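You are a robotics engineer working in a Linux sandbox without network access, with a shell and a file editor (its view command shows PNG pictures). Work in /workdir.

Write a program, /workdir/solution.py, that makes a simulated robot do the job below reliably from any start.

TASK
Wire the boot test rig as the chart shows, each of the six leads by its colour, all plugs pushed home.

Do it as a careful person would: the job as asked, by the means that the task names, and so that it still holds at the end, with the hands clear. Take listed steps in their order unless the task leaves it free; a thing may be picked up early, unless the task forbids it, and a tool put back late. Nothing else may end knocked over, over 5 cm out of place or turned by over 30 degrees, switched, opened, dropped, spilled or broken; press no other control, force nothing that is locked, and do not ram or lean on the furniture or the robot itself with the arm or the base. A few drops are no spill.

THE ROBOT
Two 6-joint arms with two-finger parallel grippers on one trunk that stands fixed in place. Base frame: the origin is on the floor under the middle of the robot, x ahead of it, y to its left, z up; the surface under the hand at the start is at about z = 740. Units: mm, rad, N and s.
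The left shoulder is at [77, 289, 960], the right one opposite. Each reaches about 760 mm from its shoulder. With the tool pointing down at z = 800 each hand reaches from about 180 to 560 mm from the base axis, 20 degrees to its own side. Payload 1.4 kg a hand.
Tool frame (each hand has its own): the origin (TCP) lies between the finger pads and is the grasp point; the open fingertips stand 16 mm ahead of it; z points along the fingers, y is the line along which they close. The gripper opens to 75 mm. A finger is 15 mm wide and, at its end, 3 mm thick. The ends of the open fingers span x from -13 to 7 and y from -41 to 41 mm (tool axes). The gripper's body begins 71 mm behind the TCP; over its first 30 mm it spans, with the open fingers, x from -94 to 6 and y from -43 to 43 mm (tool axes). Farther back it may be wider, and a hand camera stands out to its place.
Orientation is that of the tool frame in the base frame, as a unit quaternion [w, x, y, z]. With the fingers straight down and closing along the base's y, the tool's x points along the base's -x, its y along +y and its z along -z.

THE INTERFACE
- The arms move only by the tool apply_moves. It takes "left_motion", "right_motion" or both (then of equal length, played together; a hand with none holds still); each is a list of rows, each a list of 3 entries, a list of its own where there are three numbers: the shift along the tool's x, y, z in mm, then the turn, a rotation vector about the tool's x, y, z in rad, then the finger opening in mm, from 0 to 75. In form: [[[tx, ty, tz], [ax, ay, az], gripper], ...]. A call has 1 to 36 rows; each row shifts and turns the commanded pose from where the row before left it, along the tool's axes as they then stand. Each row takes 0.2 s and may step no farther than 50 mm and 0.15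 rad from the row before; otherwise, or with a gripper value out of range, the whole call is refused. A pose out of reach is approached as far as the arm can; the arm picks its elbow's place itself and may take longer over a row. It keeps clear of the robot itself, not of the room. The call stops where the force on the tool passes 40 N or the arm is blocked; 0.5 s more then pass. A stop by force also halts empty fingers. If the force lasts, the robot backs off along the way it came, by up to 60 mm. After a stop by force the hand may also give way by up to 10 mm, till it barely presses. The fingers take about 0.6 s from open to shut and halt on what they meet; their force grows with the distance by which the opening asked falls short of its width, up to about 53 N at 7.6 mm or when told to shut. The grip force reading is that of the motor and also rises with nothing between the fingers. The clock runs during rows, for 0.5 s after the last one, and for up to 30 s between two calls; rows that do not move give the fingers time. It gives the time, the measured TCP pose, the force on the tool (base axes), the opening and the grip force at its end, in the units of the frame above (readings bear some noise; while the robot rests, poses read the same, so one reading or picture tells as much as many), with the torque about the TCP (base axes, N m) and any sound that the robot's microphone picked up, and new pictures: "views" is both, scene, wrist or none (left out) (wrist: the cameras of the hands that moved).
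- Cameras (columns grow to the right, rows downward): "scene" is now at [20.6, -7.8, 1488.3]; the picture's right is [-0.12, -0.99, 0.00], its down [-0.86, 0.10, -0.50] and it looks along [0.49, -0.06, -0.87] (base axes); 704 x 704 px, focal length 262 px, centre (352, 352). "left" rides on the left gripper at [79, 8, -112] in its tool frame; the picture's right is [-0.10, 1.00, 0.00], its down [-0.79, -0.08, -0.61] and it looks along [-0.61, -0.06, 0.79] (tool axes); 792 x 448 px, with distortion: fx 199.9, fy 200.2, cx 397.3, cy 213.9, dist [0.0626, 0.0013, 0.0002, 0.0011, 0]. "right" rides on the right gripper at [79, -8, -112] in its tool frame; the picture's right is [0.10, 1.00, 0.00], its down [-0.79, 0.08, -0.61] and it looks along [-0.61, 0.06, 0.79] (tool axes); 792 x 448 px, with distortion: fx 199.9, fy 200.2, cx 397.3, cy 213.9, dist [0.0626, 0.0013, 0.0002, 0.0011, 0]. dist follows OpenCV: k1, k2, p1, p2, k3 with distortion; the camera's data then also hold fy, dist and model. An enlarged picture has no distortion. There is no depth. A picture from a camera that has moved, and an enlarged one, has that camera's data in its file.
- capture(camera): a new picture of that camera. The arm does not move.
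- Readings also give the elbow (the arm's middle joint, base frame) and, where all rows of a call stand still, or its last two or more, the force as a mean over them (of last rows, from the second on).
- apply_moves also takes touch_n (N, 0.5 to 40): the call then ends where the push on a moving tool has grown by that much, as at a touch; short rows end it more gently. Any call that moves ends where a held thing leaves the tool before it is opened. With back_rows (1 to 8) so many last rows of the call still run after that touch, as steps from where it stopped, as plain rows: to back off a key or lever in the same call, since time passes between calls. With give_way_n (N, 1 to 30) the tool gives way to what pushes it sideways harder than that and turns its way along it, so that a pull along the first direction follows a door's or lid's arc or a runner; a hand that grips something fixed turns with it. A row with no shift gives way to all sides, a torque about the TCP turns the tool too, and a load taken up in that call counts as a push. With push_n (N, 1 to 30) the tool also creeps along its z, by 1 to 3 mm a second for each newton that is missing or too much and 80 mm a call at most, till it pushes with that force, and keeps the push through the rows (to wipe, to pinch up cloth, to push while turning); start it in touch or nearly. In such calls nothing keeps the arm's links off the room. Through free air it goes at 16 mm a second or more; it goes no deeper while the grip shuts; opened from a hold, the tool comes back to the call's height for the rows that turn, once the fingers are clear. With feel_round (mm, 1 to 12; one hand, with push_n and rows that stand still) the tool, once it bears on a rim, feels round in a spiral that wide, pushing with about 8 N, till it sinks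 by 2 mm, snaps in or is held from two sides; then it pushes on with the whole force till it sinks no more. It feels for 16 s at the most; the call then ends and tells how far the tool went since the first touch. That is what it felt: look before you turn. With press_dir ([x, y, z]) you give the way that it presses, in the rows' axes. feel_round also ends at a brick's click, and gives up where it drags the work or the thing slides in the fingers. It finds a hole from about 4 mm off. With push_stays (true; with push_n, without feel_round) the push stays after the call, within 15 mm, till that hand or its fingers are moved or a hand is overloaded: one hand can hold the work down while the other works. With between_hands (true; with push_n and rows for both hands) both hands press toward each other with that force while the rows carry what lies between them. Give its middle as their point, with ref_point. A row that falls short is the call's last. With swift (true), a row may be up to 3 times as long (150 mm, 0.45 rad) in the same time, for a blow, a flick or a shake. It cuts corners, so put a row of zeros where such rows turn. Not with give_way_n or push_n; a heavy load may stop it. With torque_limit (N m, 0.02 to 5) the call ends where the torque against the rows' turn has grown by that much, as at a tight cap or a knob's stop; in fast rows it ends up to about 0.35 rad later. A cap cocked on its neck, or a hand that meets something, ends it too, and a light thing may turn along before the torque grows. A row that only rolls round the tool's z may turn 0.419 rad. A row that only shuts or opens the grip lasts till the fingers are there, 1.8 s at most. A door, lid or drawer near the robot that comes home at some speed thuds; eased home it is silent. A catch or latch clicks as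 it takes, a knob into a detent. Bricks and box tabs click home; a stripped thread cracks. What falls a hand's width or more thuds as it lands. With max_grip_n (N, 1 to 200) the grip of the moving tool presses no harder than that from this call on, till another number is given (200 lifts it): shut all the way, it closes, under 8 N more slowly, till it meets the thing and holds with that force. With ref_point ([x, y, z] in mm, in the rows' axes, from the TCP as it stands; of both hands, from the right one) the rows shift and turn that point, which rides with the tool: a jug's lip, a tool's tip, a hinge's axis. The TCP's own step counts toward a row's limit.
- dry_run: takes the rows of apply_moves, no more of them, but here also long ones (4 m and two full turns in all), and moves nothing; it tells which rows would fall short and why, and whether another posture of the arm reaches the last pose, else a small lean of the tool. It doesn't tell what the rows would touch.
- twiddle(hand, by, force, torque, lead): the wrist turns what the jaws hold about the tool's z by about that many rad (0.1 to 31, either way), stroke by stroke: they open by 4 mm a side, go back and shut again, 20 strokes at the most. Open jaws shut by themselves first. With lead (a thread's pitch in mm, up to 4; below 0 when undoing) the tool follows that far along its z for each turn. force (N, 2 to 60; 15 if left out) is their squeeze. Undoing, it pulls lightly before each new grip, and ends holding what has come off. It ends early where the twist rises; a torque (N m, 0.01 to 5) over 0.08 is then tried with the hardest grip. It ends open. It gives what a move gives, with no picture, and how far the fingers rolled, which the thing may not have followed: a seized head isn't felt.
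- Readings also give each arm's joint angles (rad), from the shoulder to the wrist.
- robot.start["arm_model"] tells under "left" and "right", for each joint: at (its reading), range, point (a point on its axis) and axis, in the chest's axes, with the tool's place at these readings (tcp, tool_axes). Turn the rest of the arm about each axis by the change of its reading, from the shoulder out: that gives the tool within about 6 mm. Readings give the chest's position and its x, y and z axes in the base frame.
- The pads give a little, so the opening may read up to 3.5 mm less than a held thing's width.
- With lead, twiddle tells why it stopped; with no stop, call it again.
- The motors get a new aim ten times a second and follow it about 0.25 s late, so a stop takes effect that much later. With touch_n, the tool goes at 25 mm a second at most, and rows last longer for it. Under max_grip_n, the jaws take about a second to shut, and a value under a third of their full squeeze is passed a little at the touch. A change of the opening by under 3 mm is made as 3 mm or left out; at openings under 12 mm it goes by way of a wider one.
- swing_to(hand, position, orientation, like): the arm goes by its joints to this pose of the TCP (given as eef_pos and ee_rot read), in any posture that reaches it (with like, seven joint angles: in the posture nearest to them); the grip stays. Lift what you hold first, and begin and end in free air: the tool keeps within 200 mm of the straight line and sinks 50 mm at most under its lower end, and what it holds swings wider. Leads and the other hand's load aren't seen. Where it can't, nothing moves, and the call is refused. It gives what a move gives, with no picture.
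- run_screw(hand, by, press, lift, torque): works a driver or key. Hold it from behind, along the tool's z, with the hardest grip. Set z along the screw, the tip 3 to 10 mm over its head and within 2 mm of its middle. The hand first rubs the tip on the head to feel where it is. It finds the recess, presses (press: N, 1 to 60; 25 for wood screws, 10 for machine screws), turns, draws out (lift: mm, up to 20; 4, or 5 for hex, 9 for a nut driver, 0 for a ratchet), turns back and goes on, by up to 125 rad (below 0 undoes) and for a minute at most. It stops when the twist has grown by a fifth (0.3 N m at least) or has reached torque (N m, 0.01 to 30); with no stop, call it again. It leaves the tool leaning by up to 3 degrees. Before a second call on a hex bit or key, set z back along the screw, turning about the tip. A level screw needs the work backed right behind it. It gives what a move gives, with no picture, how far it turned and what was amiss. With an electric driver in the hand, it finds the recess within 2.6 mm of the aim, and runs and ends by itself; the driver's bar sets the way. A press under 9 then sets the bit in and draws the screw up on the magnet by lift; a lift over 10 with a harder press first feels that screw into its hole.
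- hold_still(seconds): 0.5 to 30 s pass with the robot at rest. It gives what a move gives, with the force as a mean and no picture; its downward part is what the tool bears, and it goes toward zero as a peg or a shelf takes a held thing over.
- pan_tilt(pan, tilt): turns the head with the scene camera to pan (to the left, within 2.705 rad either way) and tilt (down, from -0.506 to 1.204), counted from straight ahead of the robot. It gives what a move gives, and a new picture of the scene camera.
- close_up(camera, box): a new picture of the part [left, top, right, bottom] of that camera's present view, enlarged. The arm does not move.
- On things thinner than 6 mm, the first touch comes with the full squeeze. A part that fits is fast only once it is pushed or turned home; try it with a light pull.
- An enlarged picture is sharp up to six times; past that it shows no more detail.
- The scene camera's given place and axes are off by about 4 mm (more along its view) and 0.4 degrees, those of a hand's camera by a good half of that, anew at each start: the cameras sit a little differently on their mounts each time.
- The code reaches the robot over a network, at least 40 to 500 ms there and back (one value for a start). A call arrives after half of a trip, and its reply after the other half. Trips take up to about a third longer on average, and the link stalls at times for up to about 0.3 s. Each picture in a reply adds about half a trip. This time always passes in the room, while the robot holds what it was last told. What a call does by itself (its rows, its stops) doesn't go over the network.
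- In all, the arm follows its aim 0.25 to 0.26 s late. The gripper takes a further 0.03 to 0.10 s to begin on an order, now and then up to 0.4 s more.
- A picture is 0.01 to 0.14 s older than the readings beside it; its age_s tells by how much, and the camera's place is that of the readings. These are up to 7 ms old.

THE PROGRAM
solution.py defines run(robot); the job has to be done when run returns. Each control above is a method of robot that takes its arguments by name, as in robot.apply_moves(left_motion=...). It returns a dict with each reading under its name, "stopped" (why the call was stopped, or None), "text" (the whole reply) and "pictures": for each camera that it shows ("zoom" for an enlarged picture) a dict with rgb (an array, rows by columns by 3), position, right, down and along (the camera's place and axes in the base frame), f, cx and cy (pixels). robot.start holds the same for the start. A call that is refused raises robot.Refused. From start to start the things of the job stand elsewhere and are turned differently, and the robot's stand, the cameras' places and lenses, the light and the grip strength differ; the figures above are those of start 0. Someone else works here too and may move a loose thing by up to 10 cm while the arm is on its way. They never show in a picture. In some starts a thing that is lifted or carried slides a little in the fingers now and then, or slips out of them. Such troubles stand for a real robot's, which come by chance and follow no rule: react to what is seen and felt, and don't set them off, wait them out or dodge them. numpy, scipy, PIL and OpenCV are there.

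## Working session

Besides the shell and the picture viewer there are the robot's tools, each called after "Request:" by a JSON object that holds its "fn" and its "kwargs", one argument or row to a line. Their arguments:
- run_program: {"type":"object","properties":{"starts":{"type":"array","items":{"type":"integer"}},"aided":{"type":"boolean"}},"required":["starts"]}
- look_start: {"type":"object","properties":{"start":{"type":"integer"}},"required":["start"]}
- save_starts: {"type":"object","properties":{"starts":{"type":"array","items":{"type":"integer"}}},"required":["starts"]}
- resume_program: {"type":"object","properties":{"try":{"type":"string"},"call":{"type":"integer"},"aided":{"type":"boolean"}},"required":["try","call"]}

Start 0 reads:
time_s: 0.0
left_eef_pos: [312.2, 111.0, 963.9]
left_ee_rot: [-0.001, 0.008, 1.0, -0.004]
left_wrist_force: [-0.1, -0.1, 0.4]
left_torque: [0.01, 0.02, 0.02]
left_width: 74.9
left_finger_force: 0.1
left_joint angles: [0.565, 0.304, 0.0, 1.539, 1.297, 1.562, 0.55]
left_elbow: [143.9, 247.2, 1212.0]
right_eef_pos: [299.0, -147.2, 962.6]
right_ee_rot: [-0.002, -0.004, 1.0, 0.004]
right_wrist_force: [-0.4, -0.1, -0.7]
right_torque: [0.0, 0.01, 0.01]
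right_width: 74.9
right_finger_force: 0.1
right_joint angles: [0.492, 0.192, 0.0, 1.684, 1.265, 1.562, 0.485]
right_elbow: [122.0, -266.9, 1218.9]
chest position: [0.0, -0.0, 960.0]
chest axes: [[1.0, -0.0004, 0.0], [0.0004, 1.0, 0.0], [0.0, 0.0, 1.0]]
head pan, tilt: [-0.117, 1.051]
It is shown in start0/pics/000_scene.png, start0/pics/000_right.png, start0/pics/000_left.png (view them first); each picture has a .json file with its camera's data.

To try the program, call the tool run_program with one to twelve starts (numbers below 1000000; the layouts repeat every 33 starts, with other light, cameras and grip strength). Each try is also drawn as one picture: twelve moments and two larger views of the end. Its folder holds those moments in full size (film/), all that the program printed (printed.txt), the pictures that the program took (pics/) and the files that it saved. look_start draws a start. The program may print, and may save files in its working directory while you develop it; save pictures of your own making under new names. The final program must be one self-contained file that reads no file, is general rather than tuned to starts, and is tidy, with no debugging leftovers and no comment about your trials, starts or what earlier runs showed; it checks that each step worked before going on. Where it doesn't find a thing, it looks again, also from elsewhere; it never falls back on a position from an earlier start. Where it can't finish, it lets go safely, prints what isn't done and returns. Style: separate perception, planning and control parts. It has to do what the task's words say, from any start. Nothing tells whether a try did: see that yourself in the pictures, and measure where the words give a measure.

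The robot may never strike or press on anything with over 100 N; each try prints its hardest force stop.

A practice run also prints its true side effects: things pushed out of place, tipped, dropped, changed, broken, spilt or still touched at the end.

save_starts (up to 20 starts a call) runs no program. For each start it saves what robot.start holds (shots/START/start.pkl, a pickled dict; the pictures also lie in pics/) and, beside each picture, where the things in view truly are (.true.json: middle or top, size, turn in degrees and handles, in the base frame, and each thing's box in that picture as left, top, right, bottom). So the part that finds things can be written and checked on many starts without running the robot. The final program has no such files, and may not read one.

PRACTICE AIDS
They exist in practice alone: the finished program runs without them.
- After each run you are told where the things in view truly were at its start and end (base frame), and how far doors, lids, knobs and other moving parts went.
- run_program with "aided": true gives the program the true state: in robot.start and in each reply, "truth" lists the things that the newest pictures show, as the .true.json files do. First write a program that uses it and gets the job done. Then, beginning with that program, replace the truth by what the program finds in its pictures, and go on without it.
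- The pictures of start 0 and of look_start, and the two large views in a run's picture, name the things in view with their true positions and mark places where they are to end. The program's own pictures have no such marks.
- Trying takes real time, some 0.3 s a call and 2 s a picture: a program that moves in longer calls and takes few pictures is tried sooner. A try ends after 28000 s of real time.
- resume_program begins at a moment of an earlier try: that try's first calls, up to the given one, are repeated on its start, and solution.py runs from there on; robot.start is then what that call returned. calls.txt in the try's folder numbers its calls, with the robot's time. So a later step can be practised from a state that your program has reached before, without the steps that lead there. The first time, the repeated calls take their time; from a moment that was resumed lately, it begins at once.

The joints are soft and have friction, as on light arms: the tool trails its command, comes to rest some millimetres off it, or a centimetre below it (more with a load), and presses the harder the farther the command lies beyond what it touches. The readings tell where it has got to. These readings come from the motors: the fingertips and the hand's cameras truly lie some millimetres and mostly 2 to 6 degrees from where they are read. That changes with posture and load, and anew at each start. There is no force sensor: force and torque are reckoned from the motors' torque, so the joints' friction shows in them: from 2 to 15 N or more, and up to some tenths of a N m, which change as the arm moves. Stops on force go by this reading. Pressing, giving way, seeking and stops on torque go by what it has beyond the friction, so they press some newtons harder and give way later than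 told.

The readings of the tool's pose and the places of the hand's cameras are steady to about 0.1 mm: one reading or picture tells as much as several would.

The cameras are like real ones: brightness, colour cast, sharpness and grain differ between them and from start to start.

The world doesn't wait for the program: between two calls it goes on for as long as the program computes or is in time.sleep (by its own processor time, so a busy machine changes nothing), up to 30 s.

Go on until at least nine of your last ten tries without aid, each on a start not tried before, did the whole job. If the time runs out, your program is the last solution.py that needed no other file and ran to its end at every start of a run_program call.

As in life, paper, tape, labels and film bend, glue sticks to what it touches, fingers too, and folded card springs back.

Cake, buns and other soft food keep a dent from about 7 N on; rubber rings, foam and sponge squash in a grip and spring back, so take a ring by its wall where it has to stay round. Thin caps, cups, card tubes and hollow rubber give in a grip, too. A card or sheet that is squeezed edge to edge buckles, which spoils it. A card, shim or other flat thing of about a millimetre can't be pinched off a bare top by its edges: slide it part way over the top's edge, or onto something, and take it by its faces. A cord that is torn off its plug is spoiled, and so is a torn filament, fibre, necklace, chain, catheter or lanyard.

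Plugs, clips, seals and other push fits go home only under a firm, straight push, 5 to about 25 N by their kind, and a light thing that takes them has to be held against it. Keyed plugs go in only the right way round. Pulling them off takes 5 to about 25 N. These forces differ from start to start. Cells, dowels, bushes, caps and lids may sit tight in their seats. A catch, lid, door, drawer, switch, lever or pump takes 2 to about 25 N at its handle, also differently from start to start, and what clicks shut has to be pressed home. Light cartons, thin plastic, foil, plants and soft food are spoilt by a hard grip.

```bash
cd /workdir; ls -laR . | head -60; cat start0/pics/*.json; nproc; free -g; python3 -V; pip list 2>/dev/null
```

```text
.:
total 16
drwxr-xr-x  4 agent agent 4096 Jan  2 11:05 .
drwxr-xr-x 22 root  root  4096 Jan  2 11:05 ..
drwxr-xr-x  2 agent agent 4096 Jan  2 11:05 pics
drwxr-xr-x  3 agent agent 4096 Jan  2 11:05 start0

./pics:
total 8
drwxr-xr-x 2 agent agent 4096 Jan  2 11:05 .
drwxr-xr-x 4 agent agent 4096 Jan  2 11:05 ..

./start0:
total 12
drwxr-xr-x 3 agent agent 4096 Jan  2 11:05 .
drwxr-xr-x 4 agent agent 4096 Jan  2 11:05 ..
drwxr-xr-x 2 agent agent 4096 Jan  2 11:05 pics

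./start0/pics:
total 1748
drwxr-xr-x 2 agent agent   4096 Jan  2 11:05 .
drwxr-xr-x 3 agent agent   4096 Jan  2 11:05 ..
-rw-r--r-- 1 agent agent    274 Jan  1  1970 000_left.json
-rw-r--r-- 1 agent agent 541880 Jan  1  1970 000_left.png
-rw-r--r-- 1 agent agent    271 Jan  1  1970 000_right.json
-rw-r--r-- 1 agent agent 511872 Jan  1  1970 000_right.png
-rw-r--r-- 1 agent agent    193 Jan  1  1970 000_scene.json
-rw-r--r-- 1 agent agent 710787 Jan  1  1970 000_scene.png
{"position": [232.2, 121.5, 1075.4], "right": [0.112, 0.9937, -0.0101], "down": [0.7865, -0.0825, 0.6121], "along": [0.6073, -0.0764, -0.7907], "f": 199.9, "cx": 397.3, "cy": 213.9, "fy": 200.2, "dist": [0.0626, 0.0013, 0.0002, 0.0011, 0], "model": "radial", "age_s": 0.038}{"position": [221.5, -156.9, 1075.7], "right": [-0.105, 0.9945, 0.0064], "down": [0.7884, 0.0794, 0.61], "along": [0.6061, 0.0691, -0.7924], "f": 199.9, "cx": 397.3, "cy": 213.9, "fy": 200.2, "dist": [0.0626, 0.0013, 0.0002, 0.0011, 0], "model": "radial", "age_s": 0.049}{"position": [20.6, -7.8, 1488.3], "right": [-0.1166, -0.9932, 0.0], "down": [-0.8618, 0.1012, -0.497], "along": [0.4936, -0.058, -0.8678], "f": 262.5, "cx": 352.0, "cy": 352.0, "age_s": 0.023}2
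               total        used        free      shared  buff/cache   available
Mem:               3           0           3           0           0           3
Swap:              0           0           0
Python 3.13.15
```

View /workdir/start0/pics/000_scene.png

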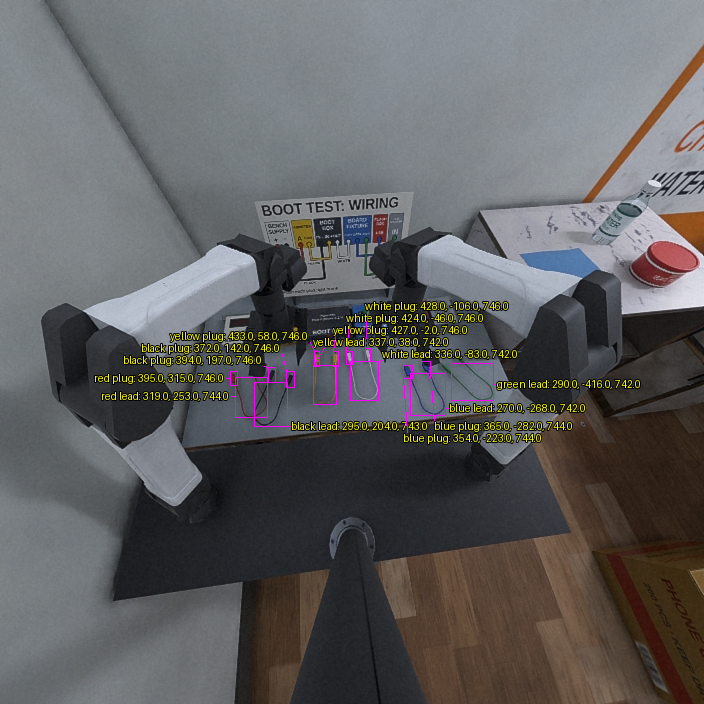

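View /workdir/start0/pics/000_right.png

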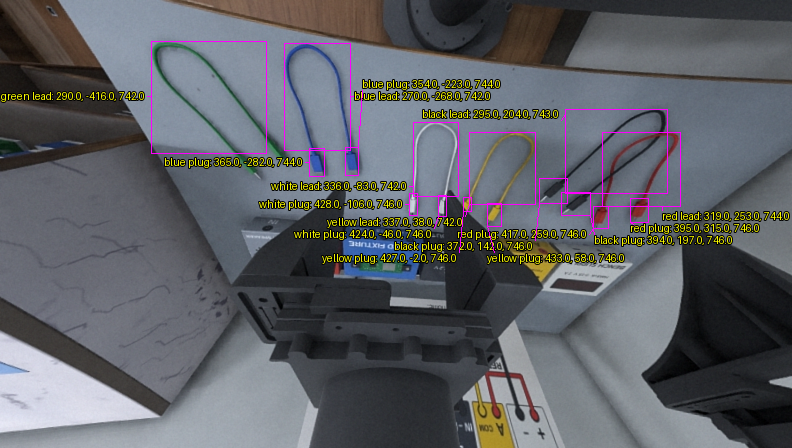

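View /workdir/start0/pics/000_left.png

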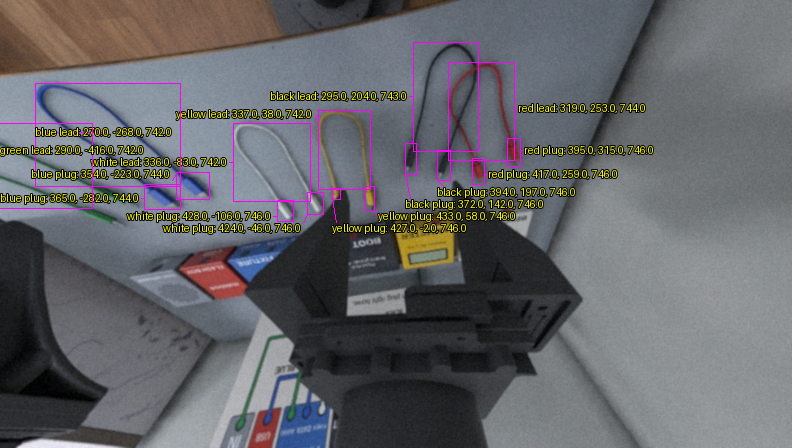

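Request:
{"fn": "save_starts", "kwargs": {
  "starts": [0,1,2,3,4,5,6,7,8,9,10,11,12,13,14,15,16,17,18,19]
}}

```text
shots/0: start.pkl, pics/000_scene.true.json, pics/000_right.true.json, pics/000_left.true.json
shots/1: start.pkl, pics/000_scene.true.json, pics/000_right.true.json, pics/000_left.true.json
shots/2: start.pkl, pics/000_scene.true.json, pics/000_right.true.json, pics/000_left.true.json
shots/3: start.pkl, pics/000_scene.true.json, pics/000_right.true.json, pics/000_left.true.json
shots/4: start.pkl, pics/000_scene.true.json, pics/000_right.true.json, pics/000_left.true.json
shots/5: start.pkl, pics/000_scene.true.json, pics/000_right.true.json, pics/000_left.true.json
shots/6: start.pkl, pics/000_scene.true.json, pics/000_right.true.json, pics/000_left.true.json
shots/7: start.pkl, pics/000_scene.true.json, pics/000_right.true.json, pics/000_left.true.json
shots/8: start.pkl, pics/000_scene.true.json, pics/000_right.true.json, pics/000_left.true.json
shots/9: start.pkl, pics/000_scene.true.json, pics/000_right.true.json, pics/000_left.true.json
shots/10: start.pkl, pics/000_scene.true.json, pics/000_right.true.json, pics/000_left.true.json
shots/11: start.pkl, pics/000_scene.true.json, pics/000_right.true.json, pics/000_left.true.json
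shots/12: start.pkl, pics/000_scene.true.json, pics/000_right.true.json, pics/000_left.true.json
shots/13: start.pkl, pics/000_scene.true.json, pics/000_right.true.json, pics/000_left.true.json
shots/14: start.pkl, pics/000_scene.true.json, pics/000_right.true.json, pics/000_left.true.json
shots/15: start.pkl, pics/000_scene.true.json, pics/000_right.true.json, pics/000_left.true.json
shots/16: start.pkl, pics/000_scene.true.json, pics/000_right.true.json, pics/000_left.true.json
shots/17: start.pkl, pics/000_scene.true.json, pics/000_right.true.json, pics/000_left.true.json
shots/18: start.pkl, pics/000_scene.true.json, pics/000_right.true.json, pics/000_left.true.json
shots/19: start.pkl, pics/000_scene.true.json, pics/000_right.true.json, pics/000_left.true.json
```

Request:
{"fn": "look_start", "kwargs": {
  "start": 1
}}

```text
time_s: 0.0
left_eef_pos: [250.0, 110.9, 1019.6]
left_ee_rot: [0.002, 0.005, 1.0, 0.002]
left_wrist_force: [-0.3, -1.1, 0.2]
left_torque: [0.01, -0.03, -0.02]
left_width: 75.0
left_finger_force: 0.0
left_joint angles: [0.682, 0.12, 0.0, 1.541, 1.48, 1.576, 0.672]
left_elbow: [100.1, 267.0, 1221.9]
right_eef_pos: [319.9, -82.2, 964.0]
right_ee_rot: [-0.004, -0.008, 1.0, 0.005]
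right_wrist_force: [-0.8, 0.8, 0.0]
right_torque: [0.0, 0.0, -0.02]
right_width: 75.0
right_finger_force: 0.2
right_joint angles: [0.618, 0.396, 0.0, 1.412, 1.332, 1.559, 0.602]
right_elbow: [158.8, -229.0, 1204.0]
chest position: [0.1, -0.1, 960.0]
chest axes: [[1.0, 0.0, 0.0], [0.0, 1.0, 0.0], [0.0, 0.0, 1.0]]
head pan, tilt: [0.087, 1.061]
pictures: runs/002_start1/pics/000_scene.png, runs/002_start1/pics/000_right.png, runs/002_start1/pics/000_left.png
```

```bash
cd /workdir; ls -R shots/0; cat shots/0/pics/000_scene.true.json; echo; cat shots/0/pics/000_right.true.json; python3 -c "
import pickle
d=pickle.load(open('shots/0/start.pkl','rb'))
for k,v in d.items():
    if k=='pictures':
        for c,p in v.items(): print(c,{a:(b if a!='rgb' else b.shape) for a,b in p.items()})
    else: print(k,v)
"; python3 -c "
import numpy, scipy, cv2, PIL
print(numpy.__version__, scipy.__version__, cv2.__version__, PIL.__version__)"; python3 -c "import matplotlib"; python3 -c "import torch"; python3 -c "import sklearn"; which gcc g++ cc
```

```text
shots/0:
pics
start.pkl

shots/0/pics:
000_left.json
000_left.png
000_left.true.json
000_right.json
000_right.png
000_right.true.json
000_scene.json
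000_scene.png
000_scene.true.json
{"time_s": 0.0, "things": [{"name": "red lead", "centre": [319.0, 253.0, 744.0], "corners": [[289.0, 213.0, 743.0], [394.0, 251.0, 746.0], [372.0, 305.0, 746.0], [268.0, 262.0, 745.0]], "top_z": 746.0, "box": [235, 377, 267, 417]}, {"name": "red plug", "centre": [395.0, 315.0, 746.0], "size": [14.0, 12.0, 54.0], "yaw": -68.0, "tilt": 90, "foot_top_z": [740.0, 752.0], "box": [230, 371, 237, 385]}, {"name": "red plug", "centre": [417.0, 259.0, 746.0], "size": [14.0, 12.0, 54.0], "yaw": -70.0, "tilt": 90, "foot_top_z": [740.0, 752.0]}, {"name": "black lead", "centre": [295.0, 204.0, 743.0], "corners": [[348.0, 151.0, 746.0], [370.0, 206.0, 747.0], [262.0, 242.0, 742.0], [243.0, 199.0, 742.0]], "top_z": 747.0, "box": [254, 382, 287, 426]}, {"name": "black plug", "centre": [394.0, 197.0, 746.0], "size": [14.0, 12.0, 54.0], "yaw": -110.0, "tilt": 88, "foot_top_z": [740.0, 753.0], "box": [268, 367, 275, 382]}, {"name": "black plug", "centre": [372.0, 142.0, 746.0], "size": [14.0, 12.0, 54.0], "yaw": -112.0, "tilt": 90, "foot_top_z": [740.0, 752.0], "box": [286, 371, 294, 387]}, {"name": "yellow lead", "centre": [337.0, 38.0, 742.0], "corners": [[402.0, 1.0, 746.0], [408.0, 60.0, 746.0], [296.0, 69.0, 742.0], [287.0, 22.0, 742.0]], "top_z": 746.0, "box": [313, 365, 336, 404]}, {"name": "yellow plug", "centre": [433.0, 58.0, 746.0], "size": [14.0, 12.0, 54.0], "yaw": -96.0, "tilt": 90, "foot_top_z": [740.0, 752.0], "box": [314, 351, 319, 366]}, {"name": "yellow plug", "centre": [427.0, -2.0, 746.0], "size": [14.0, 12.0, 54.0], "yaw": -96.0, "tilt": 90, "foot_top_z": [740.0, 752.0], "box": [333, 351, 338, 366]}, {"name": "white lead", "centre": [336.0, -83.0, 742.0], "corners": [[287.0, -108.0, 742.0], [406.0, -108.0, 746.0], [402.0, -48.0, 746.0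], [289.0, -63.0, 742.0]], "top_z": 746.0, "box": [350, 361, 378, 400]}, {"name": "white plug", "centre": [424.0, -46.0, 746.0], "size": [14.0, 12.0, 48.0], "yaw": -86.0, "tilt": 90, "foot_top_z": [740.0, 752.0], "box": [346, 351, 352, 364]}, {"name": "white plug", "centre": [428.0, -106.0, 746.0], "size": [14.0, 12.0, 48.0], "yaw": -86.0, "tilt": 90, "foot_top_z": [740.0, 752.0], "box": [365, 348, 370, 361]}, {"name": "blue lead", "centre": [270.0, -268.0, 742.0], "corners": [[228.0, -301.0, 742.0], [343.0, -286.0, 744.0], [333.0, -227.0, 744.0], [222.0, -253.0, 742.0]], "top_z": 744.0, "box": [410, 373, 445, 415]}, {"name": "blue plug", "centre": [354.0, -223.0, 744.0], "size": [16.0, 9.0, 47.0], "yaw": -80.0, "tilt": 90, "foot_top_z": [740.0, 749.0], "box": [403, 365, 412, 378]}, {"name": "blue plug", "centre": [365.0, -282.0, 744.0], "size": [16.0, 9.0, 47.0], "yaw": -80.0, "tilt": 90, "foot_top_z": [740.0, 749.0], "box": [421, 361, 430, 373]}, {"name": "green lead", "centre": [290.0, -416.0, 742.0], "corners": [[258.0, -460.0, 742.0], [364.0, -406.0, 745.0], [333.0, -355.0, 745.0], [240.0, -420.0, 742.0]], "top_z": 745.0, "box": [451, 363, 493, 400]}]}
{"time_s": 0.0, "things": [{"name": "red lead", "centre": [319.0, 253.0, 744.0], "corners": [[289.0, 213.0, 743.0], [394.0, 251.0, 746.0], [372.0, 305.0, 746.0], [268.0, 262.0, 745.0]], "top_z": 746.0, "box": [602, 132, 680, 206]}, {"name": "red plug", "centre": [395.0, 315.0, 746.0], "size": [14.0, 12.0, 54.0], "yaw": -68.0, "tilt": 90, "foot_top_z": [740.0, 752.0], "box": [630, 198, 648, 222]}, {"name": "red plug", "centre": [417.0, 259.0, 746.0], "size": [14.0, 12.0, 54.0], "yaw": -70.0, "tilt": 90, "foot_top_z": [740.0, 752.0], "box": [593, 206, 608, 228]}, {"name": "black lead", "centre": [295.0, 204.0, 743.0], "corners":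 [[348.0, 151.0, 746.0], [370.0, 206.0, 747.0], [262.0, 242.0, 742.0], [243.0, 199.0, 742.0]], "top_z": 747.0, "box": [565, 109, 667, 193]}, {"name": "black plug", "centre": [394.0, 197.0, 746.0], "size": [14.0, 12.0, 54.0], "yaw": -110.0, "tilt": 88, "foot_top_z": [740.0, 753.0], "box": [561, 192, 590, 215]}, {"name": "black plug", "centre": [372.0, 142.0, 746.0], "size": [14.0, 12.0, 54.0], "yaw": -112.0, "tilt": 90, "foot_top_z": [740.0, 752.0], "box": [539, 178, 567, 203]}, {"name": "yellow lead", "centre": [337.0, 38.0, 742.0], "corners": [[402.0, 1.0, 746.0], [408.0, 60.0, 746.0], [296.0, 69.0, 742.0], [287.0, 22.0, 742.0]], "top_z": 746.0, "box": [469, 132, 535, 204]}, {"name": "yellow plug", "centre": [433.0, 58.0, 746.0], "size": [14.0, 12.0, 54.0], "yaw": -96.0, "tilt": 90, "foot_top_z": [740.0, 752.0], "box": [487, 203, 501, 226]}, {"name": "yellow plug", "centre": [427.0, -2.0, 746.0], "size": [14.0, 12.0, 54.0], "yaw": -96.0, "tilt": 90, "foot_top_z": [740.0, 752.0], "box": [463, 197, 471, 211]}, {"name": "white lead", "centre": [336.0, -83.0, 742.0], "corners": [[287.0, -108.0, 742.0], [406.0, -108.0, 746.0], [402.0, -48.0, 746.0], [289.0, -63.0, 742.0]], "top_z": 746.0, "box": [413, 122, 458, 196]}, {"name": "white plug", "centre": [424.0, -46.0, 746.0], "size": [14.0, 12.0, 48.0], "yaw": -86.0, "tilt": 90, "foot_top_z": [740.0, 752.0], "box": [438, 195, 446, 216]}, {"name": "white plug", "centre": [428.0, -106.0, 746.0], "size": [14.0, 12.0, 48.0], "yaw": -86.0, "tilt": 90, "foot_top_z": [740.0, 752.0], "box": [409, 193, 417, 215]}, {"name": "blue lead", "centre": [270.0, -268.0, 742.0], "corners": [[228.0, -301.0, 742.0], [343.0, -286.0, 744.0], [333.0, -227.0, 744.0], [222.0, -253.0, 742.0]], "top_z": 744.0, "box": [284, 43, 350, 150]}, {"name": "blue plug",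 "centre": [354.0, -223.0, 744.0], "size": [16.0, 9.0, 47.0], "yaw": -80.0, "tilt": 90, "foot_top_z": [740.0, 749.0], "box": [345, 147, 358, 175]}, {"name": "blue plug", "centre": [365.0, -282.0, 744.0], "size": [16.0, 9.0, 47.0], "yaw": -80.0, "tilt": 90, "foot_top_z": [740.0, 749.0], "box": [309, 148, 324, 176]}, {"name": "green lead", "centre": [290.0, -416.0, 742.0], "corners": [[258.0, -460.0, 742.0], [364.0, -406.0, 745.0], [333.0, -355.0, 745.0], [240.0, -420.0, 742.0]], "top_z": 745.0, "box": [151, 41, 266, 153]}]}stopped None
text time_s: 0.0
left_eef_pos: [312.2, 111.0, 963.9]
left_ee_rot: [-0.001, 0.008, 1.0, -0.004]
left_wrist_force: [-0.1, -0.1, 0.4]
left_torque: [0.01, 0.02, 0.02]
left_width: 74.9
left_finger_force: 0.1
left_joint angles: [0.565, 0.304, 0.0, 1.539, 1.297, 1.562, 0.55]
left_elbow: [143.9, 247.2, 1212.0]
right_eef_pos: [299.0, -147.2, 962.6]
right_ee_rot: [-0.002, -0.004, 1.0, 0.004]
right_wrist_force: [-0.4, -0.1, -0.7]
right_torque: [0.0, 0.01, 0.01]
right_width: 74.9
right_finger_force: 0.1
right_joint angles: [0.492, 0.192, 0.0, 1.684, 1.265, 1.562, 0.485]
right_elbow: [122.0, -266.9, 1218.9]
chest position: [0.0, -0.0, 960.0]
chest axes: [[1.0, -0.0004, 0.0], [0.0004, 1.0, 0.0], [0.0, 0.0, 1.0]]
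head pan, tilt: [-0.117, 1.051]
time_s 0.0
left_eef_pos [312.2, 111.0, 963.9]
left_ee_rot [-0.001, 0.008, 1.0, -0.004]
left_wrist_force [-0.1, -0.1, 0.4]
left_torque [0.01, 0.02, 0.02]
left_width 74.9
left_finger_force 0.1
left_joint angles [0.565, 0.304, 0.0, 1.539, 1.297, 1.562, 0.55]
left_elbow [143.9, 247.2, 1212.0]
right_eef_pos [299.0, -147.2, 962.6]
right_ee_rot [-0.002, -0.004, 1.0, 0.004]
right_wrist_force [-0.4, -0.1, -0.7]
right_torque [0.0, 0.01, 0.01]
right_width 74.9
right_finger_force 0.1
right_joint angles [0.492, 0.192, 0.0, 1.684, 1.265, 1.562, 0.485]
right_elbow [122.0, -266.9, 1218.9]
chest position [0.0, -0.0, 960.0]
chest axes [[1.0, -0.0004, 0.0], [0.0004, 1.0, 0.0], [0.0, 0.0, 1.0]]
head pan, tilt [-0.117, 1.051]
scene {'position': array([  20.6,   -7.8, 1488.3]), 'right': array([-0.1166, -0.9932,  0.    ]), 'down': array([-0.8618,  0.1012, -0.497 ]), 'along': array([ 0.4936, -0.058 , -0.8678]), 'f': 262.5, 'cx': 352.0, 'cy': 352.0, 'age_s': 0.023, 'rgb': (704, 704, 3)}
right {'position': array([ 221.5, -156.9, 1075.7]), 'right': array([-0.105 ,  0.9945,  0.0064]), 'down': array([0.7884, 0.0794, 0.61  ]), 'along': array([ 0.6061,  0.0691, -0.7924]), 'f': 199.9, 'cx': 397.3, 'cy': 213.9, 'fy': 200.2, 'dist': array([0.0626, 0.0013, 0.0002, 0.0011, 0.    ]), 'model': 'radial', 'age_s': 0.049, 'rgb': (448, 792, 3)}
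left {'position': array([ 232.2,  121.5, 1075.4]), 'right': array([ 0.112 ,  0.9937, -0.0101]), 'down': array([ 0.7865, -0.0825,  0.6121]), 'along': array([ 0.6073, -0.0764, -0.7907]), 'f': 199.9, 'cx': 397.3, 'cy': 213.9, 'fy': 200.2, 'dist': array([0.0626, 0.0013, 0.0002, 0.0011, 0.    ]), 'model': 'radial', 'age_s': 0.038, 'rgb': (448, 792, 3)}
arm_model {'left': {'at': [0.56514, 0.30299, 0.0, 1.53921, 1.29643, 1.56207, 0.55048], 'range': [[-2.58309, 3.01942], [-1.53589, 2.05949], [0.0, 0.0], [0.03491, 3.05433], [-1.53589, 1.53589], [0.03491, 3.10669], [-2.05949, 2.05949]], 'point': [[60.0, 300.0, -40.9], [76.9, 289.3, 0.0], [76.9, 289.3, 0.0], [143.4, 247.1, 252.0], [356.3, 112.1, 244.1], [389.9, 90.8, 170.2], [356.4, 111.6, 134.8]], 'axis': [[0.0, 0.0, -1.0], [0.5356, 0.8445, 0.0], [0.0, 0.0, 0.0], [0.5356, 0.8445, 0.0], [0.5356, 0.8445, 0.0], [0.8445, -0.5356, 0.003], [0.0021, 0.009, 1.0]], 'slides': [False, False, False, False, False, False, False], 'tcp': [312.2, 111.1, 3.9], 'tool_axes': [[-0.9999, 0.0148, 0.002], [0.0148, 0.9999, -0.009], [-0.0021, -0.009, -1.0]]}, 'right': {'at': [0.49218, 0.19111, 0.0, 1.68494, 1.26589, 1.56242, 0.4845], 'range': [[-2.58309, 3.01942], [-1.53589, 2.05949], [0.0, 0.0], [0.03491, 3.05433], [-1.53589, 1.53589], [0.03491, 3.10669], [-2.05949, 2.05949]], 'point': [[60.0, -300.0, -40.9], [77.6, -290.5, 0.0], [77.6, -290.5, 0.0], [121.8, -266.8, 259.2], [343.7, -147.9, 242.8], [378.5, -129.3, 168.7], [343.5, -147.7, 133.5]], 'axis': [[0.0, 0.0, 1.0], [-0.4725, 0.8813, 0.0], [0.0, 0.0, 0.0], [-0.4725, 0.8813, 0.0], [-0.4725, 0.8813, 0.0], [-0.8813, -0.4725, 0.0004], [-0.0043, 0.0072, -1.0]], 'slides': [False, False, False, False, False, False, False], 'tcp': [298.9, -147.1, 2.7], 'tool_axes': [[-1.0, -0.0076, 0.0042], [-0.0076, 0.9999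, 0.0072], [-0.0043, 0.0072, -1.0]]}}
2.3.5 1.16.1 4.12.0 12.3.0Traceback (most recent call last):
  File "<string>", line 1, in <module>
    import matplotlib
ModuleNotFoundError: No module named 'matplotlib'
Traceback (most recent call last):
  File "<string>", line 1, in <module>
    import torch
ModuleNotFoundError: No module named 'torch'
Traceback (most recent call last):
  File "<string>", line 1, in <module>
    import sklearn
ModuleNotFoundError: No module named 'sklearn'
which: no gcc in (/usr/local/sbin:/usr/local/bin:/usr/sbin:/usr/bin:/sbin:/bin)
which: no g++ in (/usr/local/sbin:/usr/local/bin:/usr/sbin:/usr/bin:/sbin:/bin)
which: no cc in (/usr/local/sbin:/usr/local/bin:/usr/sbin:/usr/bin:/sbin:/bin)
```

View /workdir/runs/002_start1/pics/000_scene.png

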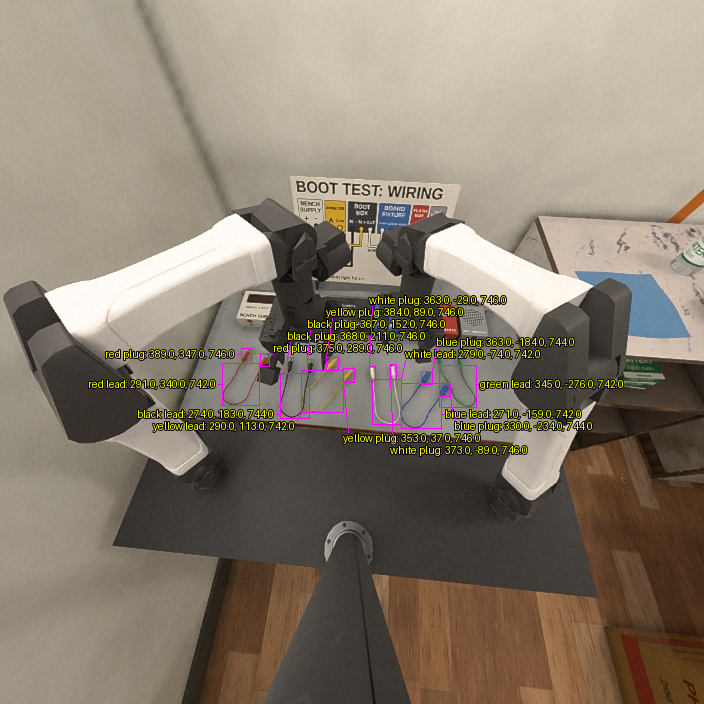

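Request:
{"fn": "save_starts", "kwargs": {
  "starts": [20,21,22,23,24,25,26,27,28,29,30,31,32]
}}

```text
shots/20: start.pkl, pics/000_scene.true.json, pics/000_right.true.json, pics/000_left.true.json
shots/21: start.pkl, pics/000_scene.true.json, pics/000_right.true.json, pics/000_left.true.json
shots/22: start.pkl, pics/000_scene.true.json, pics/000_right.true.json, pics/000_left.true.json
shots/23: start.pkl, pics/000_scene.true.json, pics/000_right.true.json, pics/000_left.true.json
shots/24: start.pkl, pics/000_scene.true.json, pics/000_right.true.json, pics/000_left.true.json
shots/25: start.pkl, pics/000_scene.true.json, pics/000_right.true.json, pics/000_left.true.json
shots/26: start.pkl, pics/000_scene.true.json, pics/000_right.true.json, pics/000_left.true.json
shots/27: start.pkl, pics/000_scene.true.json, pics/000_right.true.json, pics/000_left.true.json
shots/28: start.pkl, pics/000_scene.true.json, pics/000_right.true.json, pics/000_left.true.json
shots/29: start.pkl, pics/000_scene.true.json, pics/000_right.true.json, pics/000_left.true.json
shots/30: start.pkl, pics/000_scene.true.json, pics/000_right.true.json, pics/000_left.true.json
shots/31: start.pkl, pics/000_scene.true.json, pics/000_right.true.json, pics/000_left.true.json
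shots/32: start.pkl, pics/000_scene.true.json, pics/000_right.true.json, pics/000_left.true.json
```

```bash
cd /workdir; mkdir -p tools view; cat > tools/mont.py <<'E'
import pickle,cv2,numpy as np
ims=[]
for s in range(20):
    d=pickle.load(open(f'shots/{s}/start.pkl','rb'))
    im=d['pictures']['scene']['rgb'][150:470,150:550].copy()
    cv2.putText(im,str(s),(5,20),0,0.7,(255,0,0),2)
    ims.append(im)
M=np.vstack([np.hstack(ims[i*4:i*4+4]) for i in range(5)])
cv2.imwrite('view/m.png',M[...,::-1])
E
python3 tools/mont.py
```

```text
(no output)
```

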